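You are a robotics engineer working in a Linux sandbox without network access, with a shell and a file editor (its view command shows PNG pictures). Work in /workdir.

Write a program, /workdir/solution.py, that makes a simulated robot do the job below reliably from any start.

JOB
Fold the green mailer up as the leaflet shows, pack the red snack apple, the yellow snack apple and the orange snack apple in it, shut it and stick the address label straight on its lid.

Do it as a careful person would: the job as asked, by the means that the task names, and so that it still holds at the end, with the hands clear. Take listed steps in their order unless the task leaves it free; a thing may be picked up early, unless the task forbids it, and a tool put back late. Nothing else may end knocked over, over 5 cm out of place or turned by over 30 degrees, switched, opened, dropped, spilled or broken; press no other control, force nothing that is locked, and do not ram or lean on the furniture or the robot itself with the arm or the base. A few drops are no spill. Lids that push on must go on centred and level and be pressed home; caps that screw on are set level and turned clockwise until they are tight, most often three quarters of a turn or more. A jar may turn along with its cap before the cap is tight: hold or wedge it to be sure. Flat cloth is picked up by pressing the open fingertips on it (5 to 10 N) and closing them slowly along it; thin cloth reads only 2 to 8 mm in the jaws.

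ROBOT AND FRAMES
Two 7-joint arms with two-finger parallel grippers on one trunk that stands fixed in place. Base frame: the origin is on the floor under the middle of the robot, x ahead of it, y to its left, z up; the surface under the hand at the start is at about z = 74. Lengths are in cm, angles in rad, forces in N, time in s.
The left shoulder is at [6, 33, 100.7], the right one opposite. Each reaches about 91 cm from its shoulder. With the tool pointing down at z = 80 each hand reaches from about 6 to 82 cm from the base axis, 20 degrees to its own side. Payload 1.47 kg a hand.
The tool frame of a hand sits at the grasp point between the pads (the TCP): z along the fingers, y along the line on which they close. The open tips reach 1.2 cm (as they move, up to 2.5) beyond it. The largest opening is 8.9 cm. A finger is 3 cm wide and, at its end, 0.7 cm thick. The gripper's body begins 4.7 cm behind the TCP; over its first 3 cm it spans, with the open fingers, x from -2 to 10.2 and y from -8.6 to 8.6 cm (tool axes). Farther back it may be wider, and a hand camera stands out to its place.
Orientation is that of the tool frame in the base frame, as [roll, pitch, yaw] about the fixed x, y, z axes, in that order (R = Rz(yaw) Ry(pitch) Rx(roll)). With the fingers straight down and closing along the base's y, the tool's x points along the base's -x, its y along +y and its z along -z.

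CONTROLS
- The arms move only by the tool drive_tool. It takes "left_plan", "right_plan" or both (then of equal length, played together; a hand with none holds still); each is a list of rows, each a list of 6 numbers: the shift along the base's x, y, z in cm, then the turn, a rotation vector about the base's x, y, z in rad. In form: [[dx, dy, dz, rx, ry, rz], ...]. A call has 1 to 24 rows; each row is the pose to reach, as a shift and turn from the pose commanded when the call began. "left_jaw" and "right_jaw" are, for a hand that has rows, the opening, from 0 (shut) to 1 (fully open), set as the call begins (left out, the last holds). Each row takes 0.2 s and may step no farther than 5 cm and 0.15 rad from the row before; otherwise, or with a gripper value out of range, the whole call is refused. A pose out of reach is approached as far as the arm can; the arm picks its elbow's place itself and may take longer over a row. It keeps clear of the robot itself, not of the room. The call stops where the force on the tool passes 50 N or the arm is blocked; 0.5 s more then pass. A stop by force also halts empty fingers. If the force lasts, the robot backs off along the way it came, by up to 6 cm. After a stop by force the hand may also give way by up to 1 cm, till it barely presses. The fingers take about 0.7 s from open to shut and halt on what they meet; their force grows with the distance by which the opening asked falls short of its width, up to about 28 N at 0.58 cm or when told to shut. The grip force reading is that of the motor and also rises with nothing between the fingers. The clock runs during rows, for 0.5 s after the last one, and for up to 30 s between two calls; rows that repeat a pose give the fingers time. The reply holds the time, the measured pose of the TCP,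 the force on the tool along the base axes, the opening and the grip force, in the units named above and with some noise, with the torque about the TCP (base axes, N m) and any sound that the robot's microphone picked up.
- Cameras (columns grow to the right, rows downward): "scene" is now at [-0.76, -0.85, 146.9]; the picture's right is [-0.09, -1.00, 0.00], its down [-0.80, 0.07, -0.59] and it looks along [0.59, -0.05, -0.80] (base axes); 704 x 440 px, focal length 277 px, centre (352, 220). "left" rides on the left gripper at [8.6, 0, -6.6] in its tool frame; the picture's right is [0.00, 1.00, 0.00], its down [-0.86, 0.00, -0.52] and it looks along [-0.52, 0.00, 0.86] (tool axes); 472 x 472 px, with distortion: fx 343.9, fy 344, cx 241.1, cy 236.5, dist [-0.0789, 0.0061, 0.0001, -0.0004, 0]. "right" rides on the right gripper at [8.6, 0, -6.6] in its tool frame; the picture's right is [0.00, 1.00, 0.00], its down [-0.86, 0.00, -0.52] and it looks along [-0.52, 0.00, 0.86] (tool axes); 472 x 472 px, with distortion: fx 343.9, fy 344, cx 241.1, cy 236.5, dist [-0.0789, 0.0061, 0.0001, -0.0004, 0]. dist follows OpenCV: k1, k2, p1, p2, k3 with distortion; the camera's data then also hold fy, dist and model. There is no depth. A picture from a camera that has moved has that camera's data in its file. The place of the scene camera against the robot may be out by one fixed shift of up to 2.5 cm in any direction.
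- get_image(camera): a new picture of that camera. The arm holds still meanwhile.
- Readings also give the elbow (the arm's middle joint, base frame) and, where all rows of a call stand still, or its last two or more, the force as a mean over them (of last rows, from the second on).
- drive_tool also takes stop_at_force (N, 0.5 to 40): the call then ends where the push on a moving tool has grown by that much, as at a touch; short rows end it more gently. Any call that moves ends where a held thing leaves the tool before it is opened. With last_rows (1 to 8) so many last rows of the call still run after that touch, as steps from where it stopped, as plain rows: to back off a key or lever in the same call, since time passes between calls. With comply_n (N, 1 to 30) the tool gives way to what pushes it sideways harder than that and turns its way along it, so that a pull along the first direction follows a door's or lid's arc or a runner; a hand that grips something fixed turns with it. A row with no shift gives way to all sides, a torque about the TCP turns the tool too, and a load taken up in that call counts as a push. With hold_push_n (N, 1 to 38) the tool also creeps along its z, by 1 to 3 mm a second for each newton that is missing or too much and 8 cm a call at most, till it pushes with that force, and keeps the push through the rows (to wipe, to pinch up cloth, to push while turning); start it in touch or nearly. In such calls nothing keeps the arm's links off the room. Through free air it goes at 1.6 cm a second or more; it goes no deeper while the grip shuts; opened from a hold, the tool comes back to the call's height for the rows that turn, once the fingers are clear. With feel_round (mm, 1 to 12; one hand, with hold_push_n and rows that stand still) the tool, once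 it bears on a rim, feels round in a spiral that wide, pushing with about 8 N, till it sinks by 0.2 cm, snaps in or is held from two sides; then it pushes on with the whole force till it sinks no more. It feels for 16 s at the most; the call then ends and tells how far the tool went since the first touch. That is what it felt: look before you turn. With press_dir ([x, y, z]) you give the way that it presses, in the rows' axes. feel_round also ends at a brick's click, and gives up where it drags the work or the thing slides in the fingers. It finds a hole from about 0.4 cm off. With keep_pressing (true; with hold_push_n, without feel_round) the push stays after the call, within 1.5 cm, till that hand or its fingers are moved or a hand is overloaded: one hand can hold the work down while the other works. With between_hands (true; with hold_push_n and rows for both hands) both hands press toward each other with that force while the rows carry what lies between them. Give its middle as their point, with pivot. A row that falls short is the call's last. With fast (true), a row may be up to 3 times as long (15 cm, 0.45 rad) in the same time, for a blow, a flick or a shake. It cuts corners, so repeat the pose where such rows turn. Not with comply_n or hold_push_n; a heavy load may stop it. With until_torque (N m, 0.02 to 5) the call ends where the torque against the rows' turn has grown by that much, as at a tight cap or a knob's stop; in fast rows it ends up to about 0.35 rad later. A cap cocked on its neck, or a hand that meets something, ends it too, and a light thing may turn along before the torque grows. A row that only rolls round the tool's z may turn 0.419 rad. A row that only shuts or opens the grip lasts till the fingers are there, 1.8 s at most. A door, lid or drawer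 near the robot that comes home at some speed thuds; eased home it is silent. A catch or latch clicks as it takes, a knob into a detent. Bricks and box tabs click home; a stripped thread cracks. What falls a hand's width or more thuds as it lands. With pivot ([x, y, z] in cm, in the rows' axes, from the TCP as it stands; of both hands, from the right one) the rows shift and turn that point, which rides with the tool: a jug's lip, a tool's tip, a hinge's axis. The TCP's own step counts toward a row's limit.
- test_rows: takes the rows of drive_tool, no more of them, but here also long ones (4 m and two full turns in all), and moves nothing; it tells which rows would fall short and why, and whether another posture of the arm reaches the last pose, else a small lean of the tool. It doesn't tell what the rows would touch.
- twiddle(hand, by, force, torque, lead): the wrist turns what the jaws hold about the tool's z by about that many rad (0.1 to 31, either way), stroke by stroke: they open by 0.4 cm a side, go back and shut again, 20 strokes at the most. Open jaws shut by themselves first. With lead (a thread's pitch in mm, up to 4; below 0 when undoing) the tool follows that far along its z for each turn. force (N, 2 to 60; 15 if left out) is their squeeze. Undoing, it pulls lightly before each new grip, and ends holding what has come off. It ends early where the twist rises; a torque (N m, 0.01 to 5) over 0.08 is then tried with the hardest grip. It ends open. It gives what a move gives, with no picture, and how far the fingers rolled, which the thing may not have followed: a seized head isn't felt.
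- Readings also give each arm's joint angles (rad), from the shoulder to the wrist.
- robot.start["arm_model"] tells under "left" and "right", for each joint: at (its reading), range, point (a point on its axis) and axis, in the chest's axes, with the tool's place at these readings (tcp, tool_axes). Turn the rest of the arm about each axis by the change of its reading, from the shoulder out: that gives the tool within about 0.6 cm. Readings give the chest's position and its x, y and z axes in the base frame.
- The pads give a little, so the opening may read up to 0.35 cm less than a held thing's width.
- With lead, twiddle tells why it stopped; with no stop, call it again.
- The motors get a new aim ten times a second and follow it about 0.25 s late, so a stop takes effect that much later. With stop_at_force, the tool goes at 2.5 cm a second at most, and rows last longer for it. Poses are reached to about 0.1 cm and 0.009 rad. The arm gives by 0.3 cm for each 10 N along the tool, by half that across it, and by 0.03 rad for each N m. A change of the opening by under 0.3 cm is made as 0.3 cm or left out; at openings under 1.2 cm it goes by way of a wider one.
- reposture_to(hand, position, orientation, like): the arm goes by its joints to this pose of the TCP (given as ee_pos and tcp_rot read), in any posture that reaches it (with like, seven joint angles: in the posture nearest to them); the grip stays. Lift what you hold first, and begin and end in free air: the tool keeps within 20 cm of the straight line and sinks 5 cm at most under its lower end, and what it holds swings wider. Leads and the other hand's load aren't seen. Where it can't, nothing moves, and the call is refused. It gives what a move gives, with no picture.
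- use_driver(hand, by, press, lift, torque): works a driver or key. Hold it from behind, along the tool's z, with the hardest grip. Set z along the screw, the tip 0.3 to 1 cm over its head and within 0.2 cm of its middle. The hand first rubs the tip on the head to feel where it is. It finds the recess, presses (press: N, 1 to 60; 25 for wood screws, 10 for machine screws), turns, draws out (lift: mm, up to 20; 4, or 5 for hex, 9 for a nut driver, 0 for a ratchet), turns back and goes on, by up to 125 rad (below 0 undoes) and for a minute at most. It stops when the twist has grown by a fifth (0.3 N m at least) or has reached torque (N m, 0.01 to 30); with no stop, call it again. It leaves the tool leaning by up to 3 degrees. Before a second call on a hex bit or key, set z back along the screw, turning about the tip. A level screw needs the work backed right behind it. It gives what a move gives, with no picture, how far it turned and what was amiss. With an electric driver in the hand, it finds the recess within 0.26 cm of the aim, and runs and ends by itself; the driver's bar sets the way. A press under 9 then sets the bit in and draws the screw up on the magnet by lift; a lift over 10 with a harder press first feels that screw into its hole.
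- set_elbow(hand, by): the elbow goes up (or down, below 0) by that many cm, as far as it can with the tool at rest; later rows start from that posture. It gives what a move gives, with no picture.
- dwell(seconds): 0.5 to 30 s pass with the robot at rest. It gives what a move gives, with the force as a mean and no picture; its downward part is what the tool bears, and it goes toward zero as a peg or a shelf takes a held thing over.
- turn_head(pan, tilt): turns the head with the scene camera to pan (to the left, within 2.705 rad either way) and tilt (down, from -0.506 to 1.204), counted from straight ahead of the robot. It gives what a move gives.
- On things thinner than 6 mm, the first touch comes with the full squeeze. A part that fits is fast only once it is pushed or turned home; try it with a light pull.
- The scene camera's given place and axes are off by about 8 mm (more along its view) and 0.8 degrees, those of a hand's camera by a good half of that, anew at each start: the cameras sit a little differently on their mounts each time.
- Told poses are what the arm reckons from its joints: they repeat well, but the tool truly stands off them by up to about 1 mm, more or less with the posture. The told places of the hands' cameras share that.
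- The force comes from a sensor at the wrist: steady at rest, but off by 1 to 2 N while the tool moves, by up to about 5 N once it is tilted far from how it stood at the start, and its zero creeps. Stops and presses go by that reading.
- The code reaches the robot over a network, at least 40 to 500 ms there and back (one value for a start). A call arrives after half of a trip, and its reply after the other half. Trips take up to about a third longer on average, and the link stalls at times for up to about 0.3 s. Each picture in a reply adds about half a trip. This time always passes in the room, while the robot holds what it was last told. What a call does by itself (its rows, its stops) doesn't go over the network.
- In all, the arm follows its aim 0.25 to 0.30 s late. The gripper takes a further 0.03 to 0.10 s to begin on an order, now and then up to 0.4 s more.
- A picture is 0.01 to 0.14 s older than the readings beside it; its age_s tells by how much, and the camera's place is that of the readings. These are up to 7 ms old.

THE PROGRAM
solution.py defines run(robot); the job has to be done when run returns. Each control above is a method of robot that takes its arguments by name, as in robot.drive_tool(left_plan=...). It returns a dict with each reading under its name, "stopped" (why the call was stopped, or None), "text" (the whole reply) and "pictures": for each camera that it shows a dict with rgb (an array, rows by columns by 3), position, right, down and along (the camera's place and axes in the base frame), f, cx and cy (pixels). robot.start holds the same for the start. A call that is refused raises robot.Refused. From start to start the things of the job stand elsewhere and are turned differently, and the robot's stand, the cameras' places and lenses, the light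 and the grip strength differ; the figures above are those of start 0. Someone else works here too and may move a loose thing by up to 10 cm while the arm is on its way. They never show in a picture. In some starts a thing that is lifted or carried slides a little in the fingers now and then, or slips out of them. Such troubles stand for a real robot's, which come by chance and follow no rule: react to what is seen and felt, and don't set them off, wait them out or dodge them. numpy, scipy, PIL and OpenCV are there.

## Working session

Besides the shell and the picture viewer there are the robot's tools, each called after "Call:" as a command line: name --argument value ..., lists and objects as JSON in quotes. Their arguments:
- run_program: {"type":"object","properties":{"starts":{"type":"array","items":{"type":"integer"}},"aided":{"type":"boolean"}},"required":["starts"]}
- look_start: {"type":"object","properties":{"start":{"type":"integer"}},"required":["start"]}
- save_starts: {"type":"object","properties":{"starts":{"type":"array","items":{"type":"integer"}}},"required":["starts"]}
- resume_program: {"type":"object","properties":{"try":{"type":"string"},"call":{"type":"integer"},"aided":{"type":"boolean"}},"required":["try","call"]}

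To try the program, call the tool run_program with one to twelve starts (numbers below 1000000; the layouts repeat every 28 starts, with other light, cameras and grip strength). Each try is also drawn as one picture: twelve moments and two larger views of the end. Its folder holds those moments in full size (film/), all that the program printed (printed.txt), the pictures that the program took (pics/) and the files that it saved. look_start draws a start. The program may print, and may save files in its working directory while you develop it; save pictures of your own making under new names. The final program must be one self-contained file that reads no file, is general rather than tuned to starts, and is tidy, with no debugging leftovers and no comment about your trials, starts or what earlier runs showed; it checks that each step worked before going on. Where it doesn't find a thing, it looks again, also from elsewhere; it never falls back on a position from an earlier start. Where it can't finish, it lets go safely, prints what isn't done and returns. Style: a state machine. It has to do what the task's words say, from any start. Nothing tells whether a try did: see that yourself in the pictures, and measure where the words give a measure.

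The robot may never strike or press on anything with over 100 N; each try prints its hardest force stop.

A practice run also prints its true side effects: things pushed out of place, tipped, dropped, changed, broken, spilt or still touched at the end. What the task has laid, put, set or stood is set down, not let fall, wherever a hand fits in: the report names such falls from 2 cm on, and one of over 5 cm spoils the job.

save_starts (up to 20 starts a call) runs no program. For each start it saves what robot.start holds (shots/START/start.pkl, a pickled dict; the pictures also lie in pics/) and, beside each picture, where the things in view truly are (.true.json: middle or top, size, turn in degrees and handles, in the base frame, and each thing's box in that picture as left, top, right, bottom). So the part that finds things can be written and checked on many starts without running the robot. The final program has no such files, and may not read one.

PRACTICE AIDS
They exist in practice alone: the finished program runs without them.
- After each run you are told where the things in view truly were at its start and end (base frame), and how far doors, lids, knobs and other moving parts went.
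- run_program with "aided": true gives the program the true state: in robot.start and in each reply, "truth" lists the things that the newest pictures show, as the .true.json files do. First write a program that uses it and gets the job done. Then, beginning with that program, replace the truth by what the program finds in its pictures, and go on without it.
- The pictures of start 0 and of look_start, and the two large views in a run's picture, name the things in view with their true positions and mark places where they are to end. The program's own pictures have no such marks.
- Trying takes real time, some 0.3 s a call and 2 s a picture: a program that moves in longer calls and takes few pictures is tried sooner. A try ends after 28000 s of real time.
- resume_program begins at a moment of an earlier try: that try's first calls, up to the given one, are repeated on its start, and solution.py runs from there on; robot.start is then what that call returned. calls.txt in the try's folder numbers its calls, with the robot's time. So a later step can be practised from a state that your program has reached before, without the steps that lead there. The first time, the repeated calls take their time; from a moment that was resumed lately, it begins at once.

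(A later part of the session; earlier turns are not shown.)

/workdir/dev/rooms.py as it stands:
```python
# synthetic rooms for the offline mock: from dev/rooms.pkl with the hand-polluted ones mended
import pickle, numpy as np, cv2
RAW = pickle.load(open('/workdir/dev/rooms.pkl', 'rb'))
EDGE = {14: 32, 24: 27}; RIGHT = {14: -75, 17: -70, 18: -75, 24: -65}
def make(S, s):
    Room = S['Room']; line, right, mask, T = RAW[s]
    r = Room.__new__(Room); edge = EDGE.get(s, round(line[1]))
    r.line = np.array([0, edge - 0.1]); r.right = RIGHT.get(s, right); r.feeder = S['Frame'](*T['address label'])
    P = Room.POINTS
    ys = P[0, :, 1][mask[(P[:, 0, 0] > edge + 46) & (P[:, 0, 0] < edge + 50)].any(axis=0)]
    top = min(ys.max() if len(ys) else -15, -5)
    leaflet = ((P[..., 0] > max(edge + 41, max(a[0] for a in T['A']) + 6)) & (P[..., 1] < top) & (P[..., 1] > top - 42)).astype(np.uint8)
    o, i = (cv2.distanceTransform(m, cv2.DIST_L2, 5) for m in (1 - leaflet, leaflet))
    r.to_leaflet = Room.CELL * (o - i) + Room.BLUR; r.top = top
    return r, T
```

```bash
cd /workdir; sed -n 1,330p src/e_job.py
```

```text
# ---------------------------------------------------------------- the job

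class Job:
    """The state machine. Each state does one step and checks it; the next one follows unless it names another."""

    TRIES = 6

    def __init__(self, robot):
        self.robot, self.bot = robot, Bot(robot, self.clearance)
        self.eyes, (self.left, self.right) = Eyes(self.bot), self.bot.arms
        self.mishaps = Trouble, robot.Refused, ValueError, IndexError, cv2.error
        self.room = self.plan = None
        self.worker, self.holder, self.hold_at = self.right, None, None
        self.apples, self.packed, self.load = [], 0, None
        self.pinch, self.labelled = None, False
        left, right = (lambda step, arm=arm: functools.partial(step, arm) for arm in self.bot.arms)
        self.states = {
            'survey': self.survey, 'slide': self.slide, 'back wall': self.back_wall, 'front wall': self.front_wall,
            'right ears': right(self.ears), 'left ears': left(self.ears),
            'left flap': left(self.flap), 'left latch': left(self.latch),
            'right flap': right(self.flap), 'right latch': right(self.latch),
            'place': self.place, 'pack': self.pack, 'right wing': self.right_wing, 'left wing': self.left_wing,
            'tuck': self.tuck, 'crease': self.crease, 'shut': self.shut,
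            'peel': self.peel, 'stick': self.stick, 'smooth': self.smooth}

    def run(self, state='survey'):
        names, failures = [*self.states, 'done'], collections.Counter()
        while state != 'done':
            try:
                for arm in self.bot.arms:
                    if arm.twisted and arm is not self.holder:
                        self.stand_aside(arm)
                state = self.states[state]() or names[names.index(state) + 1]
            except self.mishaps as trouble:
                print(f'{state}: {trouble}')
                failures[state] += 1
                self.back_off()
                if failures[state] == self.TRIES:
                    self.put_label_back()
                    print('Not done:', ', '.join(names[names.index(state):-1]))
                    return
                state = getattr(trouble, 'back_to', None) or state
        print('The mailer is folded, packed, shut and labelled.')

    # Moving about and looking.

    def clearance(self, arm, points):
        """How near points of this arm's hand come to anything that is known."""
        other = self.bot.other(arm)
        gaps = [apart(points, hand_points(other.pose, other.gap)) - 5]
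        gaps += [apart(points, [(*apple, TABLE + APPLE)]) - APPLE for apple in self.apples]
        if self.room:
            gaps += [self.room.clearance(points), apart(points, MAILER.surface(self.eyes.state))]
        return min(gaps)

    def stand_aside(self, *arms):
        for arm in arms or self.bot.arms:
            if arm is self.holder:
                self.let_go()
            if norm(arm.aim.p - aside(arm).p) > 2:
                arm.travel(aside(arm))
            if arm.twisted:
                self.untwist(arm)

    def untwist(self, arm):
        """Turns the shoulder back at a pose where the upper arm stands upright."""
        upright = aside(arm) + 15 * X
        arm.move(upright)
        with self.careful():
            arm.raise_elbow(20)
            arm.swing_to(upright)
        arm.move(aside(arm))

    def look(self, hand, *loose):
        self.worker = hand
        lookout(hand, self.eyes.box)
        return self.eyes.track([hand], loose)

    def approach(self, poise, arms, *loose):
        """Goes to poses near the mailer and looks, till the mailer lies where it was expected."""
        for _ in range(3):
            expected = self.eyes.box
            poise(expected)
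            if self.eyes.track(arms, loose).near(expected, 1.5, 5):
                return self.eyes.box
        raise Trouble('the mailer does not stay in its place')

    def angle(self, hinge):
        return self.eyes.state[hinge]

    def expect(self, hinge, low, high, back_to=None):
        if not low <= self.angle(hinge) <= high:
            name = hinge if isinstance(hinge, str) else f'{"right" if hinge[1] > 0 else "left"} {hinge[0]}'
            raise Trouble(f'the {name} panel stands at {self.angle(hinge):.0f} degrees', back_to)

    def careful(self):
        return contextlib.suppress(*self.mishaps)

    def back_off(self):
        """Takes the hands away, sets a carried apple down and looks at what has become of the mailer."""
        for arm in self.bot.arms:
            if arm is not self.holder and arm.pose.p[2] < TABLE + 26:
                with self.careful():
                    if arm.gap < 2 and not (self.pinch and arm is self.left):
                        arm.grip(3)
                    arm.move(arm.aim.back(8), arm.aim.back(10) + 4 * UP)
        with self.careful():
            if self.holder:
                self.let_go()
        with self.careful():
            if self.load:
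                self.park('pack' if self.angle(('outer', 1)) > 80 else 'slide')
        with self.careful():
            self.stand_aside()
            if self.plan:
                self.eyes.track([])
        with self.careful():
            if self.plan:
                self.look(self.worker)
                self.stand_aside()

    def put_label_back(self):
        if self.pinch:
            with self.careful():
                grip = label_grip(self.room.feeder, self.pinch) + UP
                self.left.travel(grip + 10 * UP)
                self.left.move(grip, step=1)
                self.left.grip(4)
                self.left.move(grip.back(8))
                self.stand_aside()

    # Holding the mailer by its lid.

    def hold(self, arm, station):
        if self.holder is not arm:
            if self.holder:
                self.stand_aside(self.holder)
            box = self.approach(lambda box: poise_at_lid(arm, box, self.angle('back'), self.angle('lid')),
                                [arm], 'back')
            self.holder, self.hold_at = arm, (box, self.angle('back'), self.angle('lid'))
            grip_lid(arm, *self.hold_at)
        if not 0.12 < arm.gap < 0.6:
            raise Trouble('the lid is not between the fingers')
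        if not station.near(self.hold_at[0], 3, 8):
            self.stand_aside(self.bot.other(arm))
        arm.move(lid_grip(arm, station, *self.hold_at[1:]), step=1.5)
        self.hold_at = (station, *self.hold_at[1:])
        self.eyes.state = placed(self.eyes.state, station)

    def let_go(self):
        """Eases the back wall to where it will stay by itself, and leaves the lid."""
        arm, self.holder = self.holder, None
        for shape in (self.eyes.state, *self.eyes.shapes):
            shape['wing', 1] = min(shape['wing', 1], LID_CREASED['wing', 1])
            if shape['back'] > 80 > max(shape['outer', 1], shape['outer', -1]):
                shape.update(BACK_UP)
        if self.hold_at and 0.12 < arm.gap < 0.6:
            box, back, lid = self.hold_at
            angles = np.linspace(back, self.angle('back'), 5)
            with self.careful():
                arm.move(*[lid_grip(arm, box, angle, lid) for angle in angles], step=1.5)
        leave_lid(arm)

    def ready(self, stage, *loose):
        """Makes room for a stage, brings the mailer there by its lid and looks at it.
        If it is not where the hand has put it, the lid has slid in the fingers and is gripped anew."""
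        self.clear_way(stage)
        hand, station = self.plan.hands[stage], self.plan.stations[stage]
        self.hold(self.bot.other(hand), station)
        if not self.look(hand, *loose).near(station, 0.8, 2.2):
            self.let_go()
            self.hold(self.bot.other(hand), station)
            self.look(hand, *loose)
        return self.eyes.box

    # The other things on the table.

    def inside(self, apple):
        return self.angle(('outer', 1)) > 80 and (np.abs(self.eyes.box.local((*apple, 0))[:2]) < (10, 6.5)).all()

    def loose_apples(self, view):
        return [apple for apple in spot_apples(view, self.eyes.state)
                if self.room.on_table(apple) and not self.inside(apple)]

    def find_apples(self):
        """Looks for the apples that are not packed: with the head, and then with the hands."""
        self.stand_aside(self.right)
        self.apples = self.loose_apples(self.eyes.view('scene'))
        for arm, (x, y) in itertools.product((self.right, self.left), ((12, -45), (32, -40), (32, -12), (8, -15))):
            if len(self.apples) + self.packed >= 3:
                return
            pose = viewpoint(arm, self.room, vec(self.room.edge(0) + x, y * arm.side, TABLE), 130, 30)
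            if pose:
                self.stand_aside()
                arm.travel(pose, gap=OPEN)
                self.apples += [apple for apple in self.loose_apples(self.eyes.view(arm.name))
                                if all(norm(apple - known) > 4 for known in self.apples)]
        if len(self.apples) + self.packed < 3:
            raise Trouble('an apple is missing')

    def check_table(self, stage):
        """Looks whether an apple or the feeder has been moved. If so, finds it and plans anew. Gives the picture."""
        view = self.eyes.view('scene')
        feeder_moved = feeder_has_left(view, placed(self.eyes.state, self.room.feeder), self.bot.arms)
        if len(self.apples) + self.packed < 3 or self.apples and any(
                all(norm(apple - known) > 4 for known in self.apples) for apple in self.loose_apples(view)):
            self.find_apples()
        if feeder_moved:
            self.stand_aside()
            if label := spot_label(self.eyes.view('scene'), self.eyes.state):
                self.room.feeder = frame_of(label)
                self.plan.lay_out(stage, None if stage == 'slide' else self.eyes.box)
        return view

    def reachable(self, arm, poses):
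        """The first of these poses at an apple that the arm reaches from above without touching anything."""
        return next((pose for pose in poses if self.clearance(arm, np.concatenate(
            [hand_points(pose.back(distance), OPEN) for distance in (0, 2, 5)])) > 0.8
            and arm.kinematics.follows([pose + 11 * UP, pose.back(6), pose])), None)

    def grip_for(self, apple, tool, off):
        """An arm that can take this apple and its pose there, or None."""
        return next(((arm, grip) for arm in (self.right, self.left)
                     if (grip := self.reachable(arm, apple_grips(arm, apple, tool, off)))), None)

    def pick(self, choice, tool, off=0.0):
        """Takes the first of these apples that a hand can get at, after a close look at it."""
        known = self.apples
        for apple in choice:
            self.apples = [other for other in known if other is not apple]
            if way := self.grip_for(apple, tool, off):
                break
        for _ in range(3):
            if not way:
                raise Trouble('an apple is out of reach')
            arm, grip = way
            if arm is self.left:
                self.stand_aside()
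            elif arm is self.holder:
                self.let_go()
            arm.travel(grip + 11 * UP, gap=OPEN)
            seen = [place for place in self.loose_apples(self.eyes.view(arm.name))
                    if all(norm(place - other) > 3 for other in self.apples)]
            if not seen:
                raise Trouble('an apple is not where it was')
            place = min(seen, key=lambda place: norm(place - apple))
            shift, apple = vec(*(place - apple), 0), place
            if norm(shift) < 2:
                self.load = arm, grip.R
                take_apple(arm, grip + shift)
                return self.check_load()
            way = self.grip_for(apple, tool, off)
        raise Trouble('an apple does not stay in its place')

    def check_load(self):
        arm = self.load[0]
        if not 4.3 < arm.gap < 6.3:
            self.load = None
            raise Trouble('there is no apple in the hand')
        return arm

    def park(self, stage):
        arm, tool = self.check_load(), self.load[1]
        for place in self.plan.parking_places(arm.pose.p[:2], self.apples, stage)[:60]:
            put = self.reachable(arm, apple_grips(arm, place, tool, leans=[0]))
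            if put:
                arm.travel(put + 9 * UP)
                set_apple_down(self.check_load(), put, 2.5, 2.5)
                self.load, self.apples = None, self.apples + [place]
                arm.move(put + 11 * UP)
                return
        raise Trouble('there is no place to park an apple')

    def clear_way(self, stage):
        """Parks the apples that stand where a stage needs room."""
        self.check_table(stage)
        while blocking := [apple for apple in self.apples if not self.plan.free_stages(apple, stage)]:
            self.pick(sorted(blocking, key=lambda apple: apple[1]), axes(-UP, X))
            self.park(stage)

    # The states that fold the box.

    def survey(self):
        """Finds everything, and the errors of the cameras, and plans the work."""
        for arm in self.bot.arms:
            with self.careful():
                arm.swing_to(aside(arm))
        self.stand_aside()
        for pan, tilt in ((None, None), (-0.1, 0.9), (0.3, 0.8), (-0.4, 0.8)):
            if tilt:
                self.robot.turn_head(pan=pan, tilt=tilt)
            views = [self.eyes.view('scene')]
            blank, label = spot_blank(views[0], self.eyes.state), spot_label(views[0], self.eyes.state)
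            if blank and label:
                break
        else:
            raise Trouble('the blank or the label is not in sight')
        self.eyes.state.update(blank)
        self.room = Room(views[0], self.eyes.state, label, spot_apples(views[0], self.eyes.state))
        for arm in self.bot.arms:
            for heading, height in ((205, 27), (320, 20), (80, 27)):
                if pose := viewpoint(arm, self.room, self.eyes.box.point(*PIVOT), heading, height):
                    arm.travel(pose, gap=OPEN)
                    views.append(self.eyes.view(arm.name))
            self.stand_aside(arm)
        self.eyes.calibrate(views)
        label = spot_label(views[0], self.eyes.state) or label
        self.room = Room(views[0], self.eyes.state, label, spot_apples(views[0], self.eyes.state))
        self.find_apples()
        self.plan = Plan(self.bot, self.room)

    def slide(self):
        """Brings the flat blank to the table's edge, with its lid away from the robot."""
        self.check_table('slide')
        strokes = self.plan.slide(self.eyes.box)
        self.clear_way('slide')
        for fingers, way in strokes:
            self.stand_aside()
            blank = self.approach(functools.partial(poise_at_notches, self.bot, fingers), self.bot.arms)
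            if not blank.near(way[0], 3, 8):
                raise Trouble('the blank is not where it should be')
            steer_blank(self.bot, fingers, blend(blank, way[1]) + way[2:])
            self.eyes.state = placed(self.eyes.state, way[-1])
            self.eyes.track(self.bot.arms)
        if not self.eyes.box.near(self.plan.stations['back wall'], 1.5, 4):
            raise Trouble('the blank did not follow the fingers')

    def back_wall(self):
```

```bash
cd /workdir; sed -n 330,600p src/e_job.py
```

```text
    def back_wall(self):
        if self.angle('back') < 40:
            self.clear_way('back wall')
            hand = self.plan.hands['back wall']
            helper = self.bot.other(hand)
            blank = self.approach(functools.partial(poise_at_tuck, hand, helper), [helper])
            if not blank.near(self.plan.stations['back wall'], 2, 6) and self.angle('back') < 10:
                raise Trouble('the blank has been moved', 'slide')
            self.eyes.foresee(BACK_UP, {'back': 25}, loose=['back'])
            get_under_tuck(hand, helper, blank, 12.8 + self.room.edge(blank.y) - blank.x)
            sweep_back_wall(hand, helper, blank)
            self.eyes.track([helper])
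        self.expect('back', 40, 75)

    def front_wall(self):
        self.clear_way('front wall')
        hand, station = self.plan.hands['front wall'], self.plan.stations['front wall']
        helper = self.bot.other(hand)
        if not self.look(hand, 'front').near(station, 2.5, 6):
            self.hold(hand, station)
            self.let_go()
            self.look(hand, 'front')
        if self.angle('front') < 40:
            pin_base(helper, self.eyes.box, 2.5)
            blank = self.eyes.track([hand])
            self.eyes.foresee({'front': 52}, {'front': 20}, loose=['front'])
            raise_front_wall(hand, blank)
            poise_at_front_wall(hand, blank)
            self.eyes.track([hand])
            self.expect('front', 40, 110)
        for force in (27, 31, 35):
            if self.angle('front') < 88.5:
                blank = self.eyes.box
                self.eyes.foresee(FRONT_UP, {'front': 70}, loose=['front', 'back'])
                pin_base(helper, blank, 4.3)
                poise_at_front_wall(hand, blank)
                fold_front_wall(hand, helper, blank, force)
                self.look(hand)
        self.expect('front', 84, 110)

    def ears(self, hand):
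        box = self.ready(f'{hand.name} ears')
        done, ears = ears_in(hand.side), [('front ear', hand.side), ('back ear', hand.side)]
        self.eyes.foresee(done, {**done, ears[0]: -41}, {**done, ears[1]: 0}, loose=['front'])
        fold_ears(hand, box, self.hold_at[1])
        self.look(hand)
        for ear in ears:
            self.expect(ear, 80, 105)

    def curl(self, hand):
        return self.angle(('top', hand.side)) + self.angle(('inner', hand.side))

    def stand_front_wall(self, hand):
        """A front wall that leans out lifts its ears into the side flap's way."""
        for angle in (86, 88):
            if self.angle('front') < 84.5:
                self.eyes.foresee({'front': angle}, loose=['front'])
                nudge_front_wall(hand, self.eyes.box, angle)
                self.look(hand)

    def flap(self, hand):
        """Raises a side flap and curls it over the ears."""
        side = hand.side
        if self.curl(hand) < 35:
            self.ready(f'{hand.name} flap', 'front')
            self.stand_front_wall(hand)
            box, hold_at = self.eyes.box, self.hold_at
            self.eyes.foresee({**raised(side), 'back': 88, 'lid': 3}, {**flap(side, 30, 0, 0), 'back': 88, 'lid': 3},
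                              loose=[('outer', side), ('inner', side)])
            self.hold_at = (hold_at[0], 89, 2)
            raise_side(hand, self.holder, box, *hold_at)
            self.look(hand)
        if self.curl(hand) < 35:
            raise Trouble('the side flap is not curled')

    def latch(self, hand):
        """Latches the side flap inside the box, where its tabs click into the floor."""
        side, clicks = hand.side, self.bot.clicks
        if self.angle(('outer', side)) < 80:
            self.ready(f'{hand.name} latch', 'front', ('outer', side), ('inner', side))
            self.stand_front_wall(hand)
            hold_at, self.hold_at = self.hold_at, (self.hold_at[0], 89, 2)
            stand_back_wall(self.holder, *hold_at)
            self.eyes.state.update(back=88, lid=3)
            box = self.eyes.track([hand])
            self.eyes.foresee(latched(side), sprung(side), loose=['front'])
            latch_side(hand, box, self.curl(hand) > 78)
            box = self.look(hand)
            for _ in range(2):
                if self.angle(('outer', side)) > 80:
                    self.eyes.foresee({}, sprung(side))
                    seat_side(hand, box)
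                    box = self.look(hand)
                if self.bot.clicks > clicks:
                    break
        self.expect(('outer', side), 85, 95)

    # The states that pack the box and shut it.

    def place(self):
        """Sets the box where it is to be packed, and sees that both sides hold by themselves."""
        self.ready('pack')
        self.stand_aside(self.left)
        self.eyes.foresee({}, sprung(1), sprung(-1), loose=['back'])
        self.look(self.right)
        for arm in self.bot.arms:
            self.expect(('outer', arm.side), 85, 95, f'{arm.name} latch')

    def pack(self):
        """Counts the apples in the box, and puts the next one, red before yellow before orange, where there is room."""
        self.stand_aside(self.left)
        box = self.approach(functools.partial(look_inside, self.right), [self.right])
        packed = [box.local((*apple, 0))[:2] for apple in spot_apples(self.eyes.views[1], self.eyes.state)
                  if self.inside(apple)]
        self.packed = len(packed)
        if self.packed >= 3:
            self.apples = []
            return None
        self.stand_aside()
        view = self.check_table('pack')
        apples = sorted(self.apples, key=functools.partial(yellowness, view, self.eyes.state), reverse=self.packed > 0)
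        slot = max(SLOTS, key=lambda slot: min([4.5] + [norm(apple - slot[:2]) for apple in packed]))
        arm = self.pick(apples, slot_pose(box, slot).R, slot[2])
        box = self.approach(lambda box: arm.travel(over_slot(box, slot)), [])
        set_apple_down(self.check_load(), slot_pose(box, slot), 7.5, 0.7)
        self.load = None
        arm.move(over_slot(box, slot))
        return 'pack'

    def wing(self, hand, box):
        hinge = 'wing', hand.side
        self.eyes.foresee({hinge: 95}, {hinge: 45})
        fold_wing(hand, box)
        self.look(hand)
        self.expect(hinge, 80, 110)

    def right_wing(self):
        self.wing(self.right, self.ready('close'))

    def hold_wing(self):
        """Hands the mailer over to the right hand, which holds the lid together with its wing."""
        if self.holder is not self.right:
            grip_wing(self.right, self.look(self.right))
            if self.holder:
                self.let_go()
            self.holder, self.hold_at = self.right, None
            self.eyes.state['wing', 1] = 172
        if not 0.4 < self.right.gap < 1.2:
            self.let_go()
            raise Trouble('the wing is not between the fingers')
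        return self.look(self.left)

    def left_wing(self):
        self.wing(self.left, self.hold_wing())

    def tuck(self):
        box = self.hold_wing()
        self.eyes.foresee(TUCK_CREASED, {'tuck': 30}, loose=['tuck'])
        fold_tuck(self.left, box)
        self.look(self.left)
        self.expect('tuck', 40, 80)

    def crease(self):
        if self.angle('lid') < 15 or self.holder:
            box = self.hold_wing()
            self.eyes.state['wing', 1] = LID_CREASED['wing', 1]
            self.eyes.foresee(LID_CREASED, loose=['lid'])
            self.holder = None
            crease_lid(self.right, box)
            self.look(self.right)
        self.expect('lid', 15, 60)
        if self.angle('lid') < 38 and self.angle(('wing', 1)) > 100:
            self.eyes.state['wing', 1] = 95
            square_wing(self.left, self.eyes.box)

    def shut(self):
        if self.angle('lid') < 86:
            lookout(self.left, self.eyes.box)
            box = self.look(self.right)
            ways = (backstop(self.left, box, lean) for lean in (0.35, 0.27, 0.2, 0.14))
            backing = next((way for way in ways if self.left.kinematics.follows(way, 0.05)), None)
            if not backing:
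                raise Trouble('the back of the box is out of reach')
            self.eyes.foresee(SHUT, AJAR, loose=['lid'])
            shut_lid(self.right, self.left, box, backing)
            self.look(self.right)
        self.expect('lid', 86, 105)
        return 'smooth' if self.labelled else None

    # The states that label it.

    def fit_label(self, label, views):
        state, count = LABEL.fit({**self.eyes.state, **label}, {'x': 1, 'y': 1, 'yaw': 4}, views, 'dark')
        if count < 12:
            raise Trouble('the label does not look as expected')
        return frame_of(state)

    def peel(self):
        self.stand_aside()
        views = [self.eyes.view('scene')]
        label = spot_label(views[0], self.eyes.state)
        if not label:
            raise Trouble('the label is not on its feeder')
        self.room.feeder = frame_of(label)
        if pose := viewpoint(self.left, self.room, self.room.feeder.point(0, 0, FEEDER_TOP), 230, 17):
            self.left.travel(pose, gap=OPEN)
            views.append(self.eyes.view('left'))
        feeder = self.room.feeder = self.fit_label(label, views)
        pinch = self.plan.pinches(self.eyes.box)[0]
        poise_at_label(self.left, feeder, pinch)
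        if not self.fit_label(placed({}, feeder), [self.eyes.view('scene'), self.eyes.view('left')]).near(feeder, 1, 5):
            raise Trouble('the feeder has been moved')
        peel_label(self.left, feeder, pinch)
        self.pinch = pinch

    def hanging_label(self, spot):
        """Looks at the label as it hangs over the lid. Tells how it sits in the fingers and bends, or None."""
        root = ORIGIN.carried(label_grip(Frame(0, 0, 0), self.pinch, 0), self.left.pose)
        views = [self.eyes.view('scene'), self.eyes.view('left')]
        for heading in (25, 100):
            if pose := viewpoint(self.right, self.room, spot.point(0, 0, LID_TOP + 4), heading, 18):
                self.right.travel(pose, gap=0)
                views.append(self.eyes.view('right'))
        spreads = {'x': 0.5, 'y': 0.5, 'yaw': 6, 'droop': 6, 'sag': 5, 'curl': 2}
        guess = {**self.eyes.state, **HANGING, 'root': root}
        state, count = LABEL.fit(guess, spreads, views, 'card', (24, 14, 8, 4, 3))
        return {key: state[key] for key in HANGING} if count >= 20 else None

    def stick(self):
        if self.labelled:
            return
        spot = label_spot(self.look(self.right))
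        hover_label(self.left, spot, self.pinch)
        held = self.hanging_label(spot)
        if not held and self.left.gap < 0.015:
            self.pinch = None
            raise Trouble('the label is not in the fingers', 'peel')
        if not label_spot(self.eyes.track([self.right])).near(spot, 1, 4):
            raise Trouble('the mailer has been moved')
        pinch, self.pinch, self.labelled = self.pinch, None, True
        lay_label(self.left, self.right, spot, pinch, held or HANGING)

    def smooth(self):
        """Presses the label down all over, and looks at the finished mailer."""
        self.stand_aside(self.left)
        self.eyes.foresee({}, AJAR, loose=['lid'])
        spot = label_spot(self.look(self.right))
        self.expect('lid', 78, 105, 'shut')
        smooth_label(self.right, spot)
        look_inside(self.right, self.eyes.box)
        spot = label_spot(self.eyes.track([self.right]))
        state, count = LABEL.fit(placed({**self.eyes.state, 'root': ORIGIN + (LID_TOP - FEEDER_TOP) * UP}, spot),
                                 {'x': 1, 'y': 1, 'yaw': 5}, self.eyes.views, 'card')
        self.stand_aside()
        if count < 15:
            raise Trouble('the label is not seen on the lid')
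        if not frame_of(state).near(spot, 1.5, 4):
            print('The label is not quite straight or not quite in its place.')


def run(robot):
    Job(robot).run()
```

```bash
cd /workdir; cat dev/p7.py; echo ------; cat dev/snap.py; echo ------; cat dev/mock2.py | head -120; echo -----; cat dev/mockall.sh; cat dev/b.sh
```

```text
import sys, time, pickle; sys.path.insert(0, 'dev')
import rooms, numpy as np
exec(''.join(open(f'src/{n}.py').read() for n in ('a_core', 'b_sight', 'c_moves', 'd_plan')))
class R: pass
for s in map(int, sys.argv[1:]):
    r = R(); r.start = pickle.load(open(f'shots/{s}/start.pkl', 'rb')); bot = Bot(r, None); room, T = rooms.make(globals(), s)
    t = time.time(); p = Plan(bot, room); t1 = time.time()
    try: st = p.slide(Frame(*T['green mailer']))
    except Trouble as e: print(s, e); continue
    print(s, f'{t1-t:.0f}+{time.time()-t1:.0f}s', T['green mailer'], f'edge {room.edge(0):.0f}')
    for f, fr in st: print('     ', [(x.arm.name[0], x.notch, x.side, x.camera, round(min(in_notch(x, k).p[0] for k in fr) - room.edge(0), 1)) for x in f], len(fr), f'-> ({fr[-1].x:.0f},{fr[-1].y:.0f},{fr[-1].yaw:.0f})')
------
import pickle, zlib, base64, sys, glob
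def snap(run, state): 
    return pickle.loads(zlib.decompress(base64.b64decode(open(sorted(glob.glob(f'/workdir/runs/{run}/snap_*_{state}.txt'))[0]).read())))
def scene(run, state):
    S = snap(run, state); r = Room.__new__(Room); vars(r).update(S['room']); r.feeder = Frame(*S['feeder']); sh = Room.POINTS.shape[:2]
    m = np.unpackbits(S['leaflet'])[:sh[0] * sh[1]].reshape(sh); r.to_leaflet = Room.CELL * (cv2.distanceTransform(1 - m, cv2.DIST_L2, 5) - cv2.distanceTransform(m, cv2.DIST_L2, 5)) + Room.BLUR
    class R: pass
    rb = R(); rb.start = pickle.load(open('/workdir/shots/7/start.pkl', 'rb'))
    return S, Bot(rb, None), r
exec(''.join(open(f'/workdir/src/{n}.py').read() for n in ('a_core', 'b_sight', 'c_moves', 'd_plan')))
np.set_printoptions(precision=1, suppress=True, linewidth=170)
------
# whole-job kinematic mock: python3 dev/mock2.py [-v] starts...
import sys, time, pickle, traceback, collections; sys.path.insert(0, 'dev')
import rooms, numpy as np
from scipy.spatial.transform import Rotation
np.set_printoptions(precision=1, suppress=True, linewidth=170)
SRC = ''.join(open(f'src/{n}.py').read() for n in ('a_core', 'b_sight', 'c_moves', 'd_plan', 'e_job'))
VERB = '-v' in sys.argv
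def one(s):
    S = {}; exec(compile(SRC, 'sol', 'exec'), S)
    Pose, spin, tb, hp, apart = S['Pose'], S['spin'], S['turn_between'], S['hand_points'], S['apart']
    room, T = rooms.make(S, s); st = pickle.load(open(f'shots/{s}/start.pkl', 'rb')); H = ('left', 'right')
    inside = []; apples = [np.array(a[:2]) for a in T['A']]; warns = collections.OrderedDict(); times = collections.OrderedDict()
    class Mock:
        class Refused(Exception): pass
        def __init__(m):
            m.start = st; m.K = {h: S['Kinematics'](st['arm_model'][h], np.array(st['chest position'])) for h in H}
            m.P = {h: Pose(st[h + '_ee_pos'], Rotation.from_euler('xyz', st[h + '_tcp_rot']).as_matrix()) for h in H}
            m.q = {h: np.array(st[h + '_joint angles']) for h in H}; m.gap = {h: 8.89 for h in H}; m.t = 0; m.n = 0; m.pics = 0; m.held = {}
        def rep(m):
            d = {'time': round(m.t, 1), 'stopped': None, 'text': ''}
            for h in H: d.update({h + '_ee_pos': m.P[h].p, h + '_tcp_rot': Rotation.from_matrix(m.P[h].R).as_euler('xyz'), h + '_wrist_force': [0, 0, 0], h + '_finger_gap': m.gap[h], h + '_joint angles': m.q[h].copy()})
            return d
        def reposture_to(m, hand, position, orientation, like):
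            m.P[hand] = Pose(position, Rotation.from_euler('xyz', orientation).as_matrix()); m.q[hand] = np.array(like); return m.rep()
        def dwell(m, seconds): return m.rep()
        def set_elbow(m, hand, by): return m.rep()
        def drive_tool(m, **kw):
            m.n += 1; P0 = dict(m.P); names = [f.name for f in traceback.extract_stack() if f.filename == 'sol']
            where = '/'.join(n for n in names if n not in ('run', 'play', 'ask', 'move', '<lambda>', 'grip', 'approach', 'ready', 'together'))
            if 'bear' in names: return m.rep()
            n = max(len(kw.get(h + '_plan', [])) for h in H); assert n <= 24
            def warn(k, v): 
                key = (where, k); warns[key] = min(warns.get(key, 99), v)
            for h in H:
                if h + '_jaw' in kw:
                    g = kw[h + '_jaw'] * 8.89
                    if g == 0:
                        if 'take_apple' in names:
                            i = int(np.argmin([np.linalg.norm(a - m.P[h].p[:2]) for a in apples])); m.held[h] = m.P[h].R.T @ (np.r_[apples.pop(i), 76.65] - m.P[h].p); g = 5.2
                        elif 'grip_lid' in names: g = .3
                        elif 'grip_wing' in names: g = .69
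                        elif 'latch_side' in names: g = .93; job.bot.clicks += 1
                    elif h in m.held:
                        a = (m.P[h].p + m.P[h].R @ m.held.pop(h))[:2]
                        if 'park' not in names: inside.append(a)
                        if 'park' in names: apples.append(a); print('     parked', a) if VERB else 0; m.parks = getattr(m, 'parks', 0) + 1
                    m.gap[h] = g
            for i in range(n):
                for h in H:
                    if h + '_plan' not in kw: continue
                    r = np.array(kw[h + '_plan'][i]); p = Pose(P0[h].p + r[:3], spin(r[3:]) @ P0[h].R)
                    assert np.linalg.norm(p.p - m.P[h].p) <= 5.0001 and np.linalg.norm(tb(m.P[h].R, p.R)) <= .15001, ('row too long', where, i)
                    m.P[h] = p; q, e = m.K[h].refine(p, m.q[h], 5); m.q[h] = q
                    if e > .02: warn(h[0] + ' IK', -e)
                    if '-q' in sys.argv and 'slide' in names and h == 'left': print(m.n, where[-30:], p.p, p.R[:, 0], q, round(e, 3))
                    if q[5] < .1: warn(h[0] + ' J6', q[5])
                    if abs(q[6]) > 2.98: warn(h[0] + ' J7', -abs(q[6]))
                    if abs(q[4]) > 2.9: warn(h[0] + ' J5', -abs(q[4]))
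                    pts = hp(p, m.gap[h]); c = m.K[h].chain(q)[1][3:, 1].min() - 7 - room.right + 10
                    if c < 3: warn(h[0] + ' wall', c)
                    c = room.clearance(pts)
                    if c < .8 and 'peel_label' not in names: warn(h[0] + ' room', c)
                    if 'travel' in names and job.room:
                        c = apart(pts, S['MAILER'].surface(job.eyes.state))
                        if c < 1.8: warn(h[0] + ' mailer', c)
                    if apples and 'take_apple' not in names and 'set_apple_down' not in names and 'park' != names[-4]:
                        c = apart(pts, [(*a, 76.65) for a in apples]) - 2.65
                        if c < .7: warn(h[0] + ' apple', c)
                    low = pts[pts[:, 0] > room.edge(0) - .5]
                    if len(low) and low[:, 2].min() < 73.6: warn(h[0] + ' table', low[:, 2].min() - 74)
                c = apart(*(hp(m.P[h], m.gap[h]) for h in H))
                if c < 4: warn('hands', c); VERB and print('   hands', m.n, i, round(c, 1), where, [job.eyes.box.local(m.P[h].p) for h in H])
                seg = {h: (lambda c: np.r_[np.linspace(c[3], c[4], 8), np.linspace(c[4], c[6], 4), np.linspace(c[6], m.P[h].back(8).p, 4)])(m.K[h].chain(m.q[h])[1]) for h in H}
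                c = apart(*seg.values())
                if c < 14: warn('arms', c)
            dt = .2 * n * (2 if 'stop_at_force' in kw else 1) + .8; m.t += dt; times[names[2] if names[2] != '<lambda>' else names[3]] = times.get(names[2] if names[2] != '<lambda>' else names[3], 0) + dt
            return m.rep()
    m = Mock(); E = S['Eyes']; S['Arm'].bear = lambda *a: None
    class V: pass
    def view(self, c): m.pics += 1; return V()
    def track(self, arms, loose=()):
        m.pics += 1 + len(arms); self.state = {**self.state, **(self.shapes or [{}])[0]}; self.views = [V(), V()]
        if arms: self.shapes = []
        return self.box
    E.view, E.track, E.calibrate = view, track, lambda self, v: None
    S['spot_blank'] = lambda v, st: dict(zip(('x', 'y', 'yaw'), np.array(T['green mailer'])))
    S['spot_label'] = lambda v, st: dict(zip(('x', 'y', 'yaw'), T['address label']))
    S['yellowness'] = lambda v, st, a: np.sin(37 * a[0] + 11 * a[1])
    S['spot_apples'] = lambda v, st: [a.copy() for a in apples + inside]
    S['feeder_has_left'] = lambda *a: False; S['Room'] = lambda *a: room; S['LABEL'].fit = lambda st, *a: (st, 99)
    job = S['Job'](m); t = time.time(); job.TRIES = 1; job.back_off = lambda: None
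    S['print'] = lambda *a: a[0].startswith('The mailer is folded') or a[0].startswith('Not done') or print(*a)
    job.run()
    print(f'== {s}: sim {m.t:.0f}s calls {m.n} pics {m.pics} parks {getattr(m,"parks",0)} cpu {time.time()-t:.0f}s', {k: round(v) for k, v in times.items()} if VERB else '')
    if job.plan: print('    ', ' '.join(f"{k.replace('right ','R').replace('left ','L')}{job.plan.hands[k].name[0] if 'wall' in k else ''}({b.x:.0f},{b.y:.0f}{'' if b.yaw==-90 else ','+str(b.yaw)})" for k, b in job.plan.stations.items()))
    known = ('fold_front_wall: hands 3.19', 'fold_front_wall: arms 13.64', 'shut_lid: hands 3.88', 'r mailer 1.34')
    for line in [l for l in (f'     {w}: {k} {v:.2f}' for (w, k), v in warns.items()) if not l.endswith(known)][:6]: print(line)
for s in sys.argv[1:]:
    if s[0] != '-': one(int(s))
-----
#!/bin/bash
cd /workdir; (python3 dev/mock2.py $(seq 0 2 27) > /tmp/m0.txt 2>&1 & python3 dev/mock2.py $(seq 1 2 27) > /tmp/m1.txt 2>&1; wait)
cat /tmp/m0.txt /tmp/m1.txt | sed -E 's/^ +back wall.*(close.*)/     \1/; s/: sim.*parks/ parks/; s/ cpu.*//' | tr -s ' ' | tr '\n' ' ' | sed 's/== /\n/g' | cut -c1-260; echo
#!/bin/bash
# dev/b.sh [extra dev files]  builds solution.py
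cd /workdir; cat src/a_core.py src/b_sight.py src/c_moves.py src/d_plan.py src/e_job.py "$@" > solution.py; python3 -m py_compile solution.py; wc -l solution.py; date +%T
```

```bash
cd /workdir; cat src/a_core.py
```

```text
"""Folds the mailer, packs the three apples, shuts the lid and sticks the label on it."""
import collections
import contextlib
import functools
import heapq
import itertools
import math
import re

import cv2
import numpy as np
from scipy.optimize import least_squares
from scipy.spatial import cKDTree
from scipy.spatial.transform import Rotation

X, Y, UP = np.eye(3)
OPEN = 8.89
TABLE = 74.0


class Trouble(Exception):
    """A step did not go as planned. It may name an earlier step to go back to."""

    def __init__(self, what, back_to=None):
        super().__init__(what)
        self.back_to = back_to


# ---------------------------------------------------------------- geometry

def vec(*values):
    return np.array(values, float)


def sin(degrees):
    return math.sin(math.radians(degrees))


def cos(degrees):
    return math.cos(math.radians(degrees))


def signed(degrees):
    return (degrees + 180) % 360 - 180


def norm(v):
    return float(np.linalg.norm(v))


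def unit(v):
    return np.asarray(v, float) / norm(v)


def leading(checks):
    return sum(1 for _ in itertools.takewhile(bool, checks))


def spin(rotvec):
    return Rotation.from_rotvec(rotvec).as_matrix()


def rot(axis, degrees):
    return spin(unit(axis) * math.radians(degrees))


def turn_between(first, second):
    return Rotation.from_matrix(second @ first.T).as_rotvec()


def axes(fingers, camera):
    """Tool axes from the direction of the fingers and the side that the camera is on."""
    z = unit(fingers)
    x = unit(np.asarray(camera, float) - z * (z @ camera))
    return np.column_stack([x, np.cross(z, x), z])


def tip_reach(gap):
    """How far the fingertips stand out beyond the TCP at an opening."""
    return math.sqrt(5.5 ** 2 - (gap / 2 - 0.9) ** 2) - 2.99


class Pose:
    """Place and axes of a tool in the base frame."""

    def __init__(self, p, R):
        self.p, self.R = np.asarray(p, float), R

    def __add__(self, shift):
        return Pose(self.p + shift, self.R)

    def back(self, distance):
        return self + -distance * self.R[:, 2]

    def near(self, other, distance, radians):
        return norm(self.p - other.p) < distance and norm(turn_between(self.R, other.R)) < radians

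    def turned(self, centre, R):
        return Pose(centre + R @ (self.p - centre), R @ self.R)

    def carried(self, start, end):
        """This pose, taken along as another one goes from start to end."""
        return self.turned(start.p, end.R @ start.R.T) + (end.p - start.p)

    def steps_to(self, goal, step, turn):
        rotvec = turn_between(self.R, goal.R)
        n = max(1, math.ceil(max(norm(goal.p - self.p) / step, norm(rotvec) / turn) - 1e-6))
        return [Pose(self.p + (goal.p - self.p) * i / n, spin(rotvec * i / n) @ self.R)
                for i in range(1, n + 1)]


ORIGIN = Pose(np.zeros(3), np.eye(3))


class Frame:
    """A level frame; mirrored (side -1), it lets one set of moves serve both sides."""

    def __init__(self, x, y, yaw, side=1, z=TABLE):
        self.x, self.y, self.yaw = x, y, yaw
        self.origin = vec(x, y, z)
        self.R = rot(UP, yaw) * vec(side, 1, 1)

    def side(self, side):
        return Frame(self.x, self.y, self.yaw, side)

    def near(self, other, distance, degrees):
        return norm(self.origin - other.origin) < distance and abs(signed(self.yaw - other.yaw)) < degrees

    def point(self, *local):
        return self.origin + self.R @ vec(*local)

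    def along(self, *local):
        return self.R @ vec(*local)

    def local(self, point):
        return (np.asarray(point) - self.origin) @ self.R

    def tip(self, point, fingers, camera, gap=0.0, pad=None):
        """The pose with the fingertips, or the tip on the side named by pad, at a point."""
        R = axes(self.along(*fingers), self.along(*camera))
        p = self.point(*point) - R[:, 2] * tip_reach(gap)
        if pad is not None:
            p -= R[:, 1] * np.sign(R[:, 1] @ self.along(*pad)) * gap / 2
        return Pose(p, R)

    def touch(self, point, normal, fingers, camera):
        """The pose with the leading corner of the shut fingertips at a point of a face."""
        R = axes(fingers, camera)
        lead = R[:, :2] @ (vec(1.45, 0.7) * np.clip(8 * normal @ R[:, :2], -1, 1))
        return self.tip(vec(*point) + lead, fingers, camera)


# ---------------------------------------------------------------- the arms

@functools.lru_cache
def hand_shape(gap):
    """Points on the fingers, the camera and the wrist, in the tool frame."""
    reach, half = tip_reach(gap), gap / 2
    finger = [(half + 0.7, reach), (half + 1, reach - 2.5), (half + 2.2, reach - 4.3), (half + 3.7, reach - 5.8),
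              (max(half + 4.1, 5.5), -7), (max(half + 2.5, 5.5), -9)]
    points = [(x, side * y, z) for x in (-1.6, 1.6) for side in (-1, 1) for y, z in finger]
    points += itertools.product((6.5, 10.2), (-2.3, 2.3), (-4.7, -7.4, -10))
    points += [(4.6 * cos(a), 4.6 * sin(a), z) for a in range(0, 360, 45) for z in range(-30, -9, 4)]
    return np.array(points)


def hand_points(pose, gap):
    return hand_shape(round(gap, 1)) @ pose.R.T + pose.p


class Kinematics:
    """Forward and inverse kinematics of one arm."""

    def __init__(self, model, chest):
        self.at = np.array(model['at'])
        self.limits = np.array(model['range'])
        self.points = np.array(model['point']) + chest
        self.axes = np.array([unit(a) for a in model['axis']])
        self.tool = Pose(np.array(model['tcp']) + chest, np.array(model['tool_axes']).T)

    def chain(self, q):
        R, shift, points, joint_axes = np.eye(3), np.zeros(3), [], []
        for point, axis, turn in zip(self.points, self.axes, spin(self.axes * (q - self.at)[:, None])):
            points.append(R @ point + shift)
            joint_axes.append(R @ axis)
            shift = shift + R @ (point - turn @ point)
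            R = R @ turn
        return Pose(R @ self.tool.p + shift, R @ self.tool.R), np.array(points), np.array(joint_axes)

    def refine(self, goal, q, rounds):
        """Damped steps toward the goal that also bring the elbow upright."""
        for left in range(rounds, -1, -1):
            now, points, joint_axes = self.chain(q)
            error = np.r_[(goal.p - now.p) / 30, turn_between(now.R, goal.R)]
            if left == 0:
                return q, norm(error)
            J = np.r_[np.cross(joint_axes, now.p - points).T / 30, joint_axes.T]
            inverse = J.T @ np.linalg.inv(J @ J.T + 1e-3 * np.eye(6))
            upright = -0.4 * q[2] * np.eye(7)[2] * (left > 3)
            dq = inverse @ error + upright - inverse @ (J @ upright)
            q = q + dq / max(1, np.abs(dq).max() / 0.4)
            q[:6] = np.clip(q[:6], self.limits[:6, 0] + 0.03, self.limits[:6, 1] - 0.03)

    def posture(self, goal):
        """Joint angles at the goal with the elbow up and the wrist bent down, or None."""
        reach = goal.p - self.points[0]
        heading = math.atan2(reach[1], reach[0]) * self.axes[0][2]
        for roll in (0.0, 1.2, -1.2, 2.4, -2.4):
            q = vec(heading, 0.2, 0, 1.5, roll, 1.1, 0)
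            twist = self.chain(q)[0].R.T @ goal.R
            q[6] = -math.atan2(twist[1, 0] - twist[0, 1], twist[0, 0] + twist[1, 1]) * np.sign(
                -self.axes[6] @ self.tool.R[:, 2])
            q, error = self.refine(goal, q, 22)
            if error < 5e-3 and q[5] > 0:
                q[6] = (q[6] + math.pi) % (2 * math.pi) - math.pi
                return q
        return None

    def passes(self, way, spare=0.13):
        """How many of these poses the arm gets through, with that much room left in its joints."""
        q = self.posture(way[0])
        if q is None:
            return 0
        for count, (start, end) in enumerate(zip(way[:1] + way, way)):
            for pose in start.steps_to(end, 6, 0.25):
                q, error = self.refine(pose, q, 4)
                if error > 0.01 or q[3] < 0.72 or min(3.08 - q[3], q[5] - 0.02, *(3.05 - np.abs(q[[4, 6]]))) < spare:
                    return count
        return len(way)

    def follows(self, way, spare=0.13):
        return self.passes(way, spare) == len(way)


class Arm:
    """One arm: its readings, and the rows that take it somewhere."""

    def __init__(self, bot, name, model, chest):
        self.bot, self.name = bot, name
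        self.side = 1 if name == 'right' else -1
        self.kinematics = Kinematics(model, chest)
        self.shoulder = self.kinematics.points[0]
        self.aim, self.jaw = self.pose, OPEN

    def reading(self, key):
        return np.array(self.bot.reply[f'{self.name}_{key}'], float)

    @property
    def pose(self):
        return Pose(self.reading('ee_pos'), Rotation.from_euler('xyz', self.reading('tcp_rot')).as_matrix())

    @property
    def force(self):
        return self.reading('wrist_force')

    @property
    def gap(self):
        return float(self.reading('finger_gap'))

    @property
    def tip(self):
        return self.pose.back(-tip_reach(self.gap)).p

    @property
    def twisted(self):
        """Whether the shoulder has turned over, which sends the elbow far to one side on a long reach."""
        return abs(self.reading('joint angles')[2]) > 1.7

    @property
    def links(self):
        """Points along the arm, from its shoulder to its fingers."""
        joints = np.r_[self.kinematics.chain(self.reading('joint angles'))[1], [self.pose.back(5).p]]
        return np.concatenate([np.linspace(start, end, 8) for start, end in zip(joints, joints[1:])])

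    def line(self, *way, step=3.0, turn=0.14):
        """Rows straight through the given poses."""
        rows = [self.aim]
        for pose in way:
            rows += rows[-1].steps_to(pose, step, turn)
        return rows[1:]

    def route(self, goal, *via):
        """Rows through free air: the TCP passes the via points while the joints turn evenly."""
        first, last = self.reading('joint angles'), self.kinematics.posture(goal)
        if last is None:
            raise Trouble(f'the {self.name} arm cannot reach {goal.p.round()}')
        last[6] = np.clip(last[6], -3.0, 3.0)
        points = np.array([self.aim.p, *via, goal.p])
        run = np.r_[0, np.cumsum(np.linalg.norm(np.diff(points, axis=0), axis=1))]
        shares = np.linspace(0, 1, 61)
        turns = [self.kinematics.chain(first + s * (last - first))[0].R for s in shares]
        off_first, off_last = turn_between(turns[0], self.aim.R), turn_between(turns[-1], goal.R)
        dense = [Pose([np.interp(s * run[-1], run, points[:, i]) for i in range(3)],
                      spin((1 - s) * off_first + s * off_last) @ R) for s, R in zip(shares, turns)]
        cost = np.r_[0, np.cumsum([max(norm(b.p - a.p) / 4.8, norm(turn_between(a.R, b.R)) / 0.146) + 1e-9
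                                   for a, b in zip(dense, dense[1:])])]
        rows = []
        for place in np.interp(np.linspace(0, cost[-1], math.ceil(cost[-1]) + 1)[1:], cost, np.arange(61)):
            i = min(int(place), 59)
            a, b, share = dense[i], dense[i + 1], place - i
            rows.append(Pose(a.p + share * (b.p - a.p), spin(share * turn_between(a.R, b.R)) @ a.R))
        return rows

    def free_route(self, goal, *via, gap=None):
        """The route to a goal, or a detour where that would brush against something."""
        def room(poses):
            return self.bot.clearance(self, np.concatenate(
                [hand_points(pose, max(self.gap, gap or 0)) for pose in poses]))

        start, end = self.aim.p, goal.p
        outward = -self.side * Y
        shifts = [size * unit(way) for size in (6, 12, 18) for way in (UP, outward, -X, UP + outward, outward - X, X)]
        detours = [via] + [detour for shift in shifts
                           for detour in ([(start + end) / 2 + shift], [start + shift, end + shift])]
        enough, routes = min(2.5, room([self.aim, goal]) - 0.3), []
        for detour in detours:
            rows = self.route(goal, *detour)
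            strain = leading(not self.kinematics.follows(rows[1:-1] or rows, spare) for spare in (0.13, 0.02))
            routes.append((min(room(rows), enough) - 20 * strain, rows))
            if routes[-1][0] >= enough:
                break
        return max(routes, key=lambda route: route[0])[1]

    def move(self, *way, gap=None, step=3.0, turn=0.14, **options):
        return self.bot.play({self: self.line(*way, step=step, turn=turn)}, {self: gap}, **options)

    def travel(self, goal, *via, gap=None):
        self.bot.travel({self: self.free_route(goal, *via, gap=gap)}, gap)

    def swing_to(self, goal):
        """Goes to a pose by the joints, and so brings the elbow upright."""
        self.bot.reply = self.bot.ask('reposture_to', hand=self.name, position=goal.p.tolist(),
                                      orientation=Rotation.from_matrix(goal.R).as_euler('xyz').tolist(),
                                      like=self.kinematics.posture(goal).tolist())
        for arm in self.bot.arms:
            arm.aim = arm.pose

    def raise_elbow(self, by=8):
        """Brings an elbow that has wandered to the side upright again."""
        _, lift, roll = self.reading('joint angles')[:3]
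        if abs(math.sin(lift) * math.sin(roll)) > 0.2:
            self.bot.reply = self.bot.ask('set_elbow', hand=self.name, by=by)
            self.aim = self.pose

    def grip(self, gap):
        return self.bot.play({self: [self.aim]}, {self: gap})

    def press(self, pose, force):
        """Sets the fingertips down at a pose and bears on them with that force."""
        self.move(pose + 0.5 * UP)
        idle = self.force[2]
        self.move(pose + -0.2 * UP, step=0.25)
        self.bear(idle + force)

    def bear(self, force):
        """Goes down or up a little till the upward force on the tool reads about so much."""
        for _ in range(5):
            miss = force - self.force[2]
            if abs(miss) < 2.5:
                return
            self.move(self.aim + -UP * np.clip(miss / 32, -0.3, 0.3))


class Bot:
    """Both arms, played together."""

    def __init__(self, robot, clearance):
        self.robot, self.reply, self.clearance, self.clicks = robot, robot.start, clearance, 0
        chest = np.array(robot.start['chest position'])
        self.left, self.right = self.arms = [
            Arm(self, name, robot.start['arm_model'][name], chest) for name in ('left', 'right')]

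    def other(self, arm):
        return self.left if arm is self.right else self.right

    def ask(self, control, **arguments):
        """Uses a control, and listens for the clicks of the mailer's tabs."""
        reply = getattr(self.robot, control)(**arguments)
        self.clicks += reply['text'].partition('heard:')[2].split('\n')[0].count('click')
        return reply

    def play(self, plans, gaps=None, **options):
        """Runs the rows, and tells whether a touch that was asked for ended them. Any other stop is trouble,
        unless card has only sprung out of open jaws, or an arm that touches nothing has lagged at its goal."""
        count = max(map(len, plans.values()))
        plans = {arm: (plan + plan[-1:] * count)[:count] for arm, plan in plans.items()}
        call = dict(options)
        for arm, plan in plans.items():
            call[f'{arm.name}_plan'] = [np.r_[pose.p - arm.aim.p, turn_between(arm.aim.R, pose.R)].tolist()
                                        for pose in plan[:24]]
            if gaps and gaps.get(arm) is not None:
                arm.jaw = gaps[arm]
                call[f'{arm.name}_jaw'] = min(1.0, arm.jaw / OPEN)
        self.reply = self.ask('drive_tool', **call)
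        stopped, done = self.reply['stopped'] or '', min(count, 24)
        short = [arm.name for arm, plan in plans.items() if not arm.pose.near(plan[done - 1], 2.0, 0.1)]
        for arm in self.arms if stopped else plans:
            arm.aim = arm.pose if stopped or short else plans[arm][done - 1]
        named = [arm for arm in self.arms if f'{arm.name} hand' in stopped] or plans
        sprung = 'left the tool' in stopped and all(arm.jaw > 1 for arm in named)
        lagged = 'blocked' in stopped and not short and all(norm(arm.force) < 8 for arm in named)
        if sprung and (row := re.search(r'row (\d+)', stopped)):
            done = min(int(row[1]), done)
            return self.play({arm: arm.line(plan[done - 1]) + plan[done:] for arm, plan in plans.items()},
                             gaps, **options)
        if stopped and 'stop_at_force' in options and not re.search('limit|blocked|left the tool', stopped):
            return True
        if short or stopped and not (sprung or lagged):
            raise Trouble(stopped or f'the {short[0]} arm fell short')
        return done < count and self.play(
            {arm: arm.line(plan[done], step=4.9, turn=0.149) + plan[done + 1:] for arm, plan in plans.items()},
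            **options)

    def travel(self, plans, gap=None):
        """Runs rows through free air, and there makes up for what stops have shifted the arms' aims."""
        self.play(plans, dict.fromkeys(plans, gap))
        if any(norm(arm.pose.p - arm.aim.p) > 0.15 for arm in plans):
            self.reply = self.ask('dwell', seconds=0.5)
            for arm in plans:
                arm.aim = arm.pose
```

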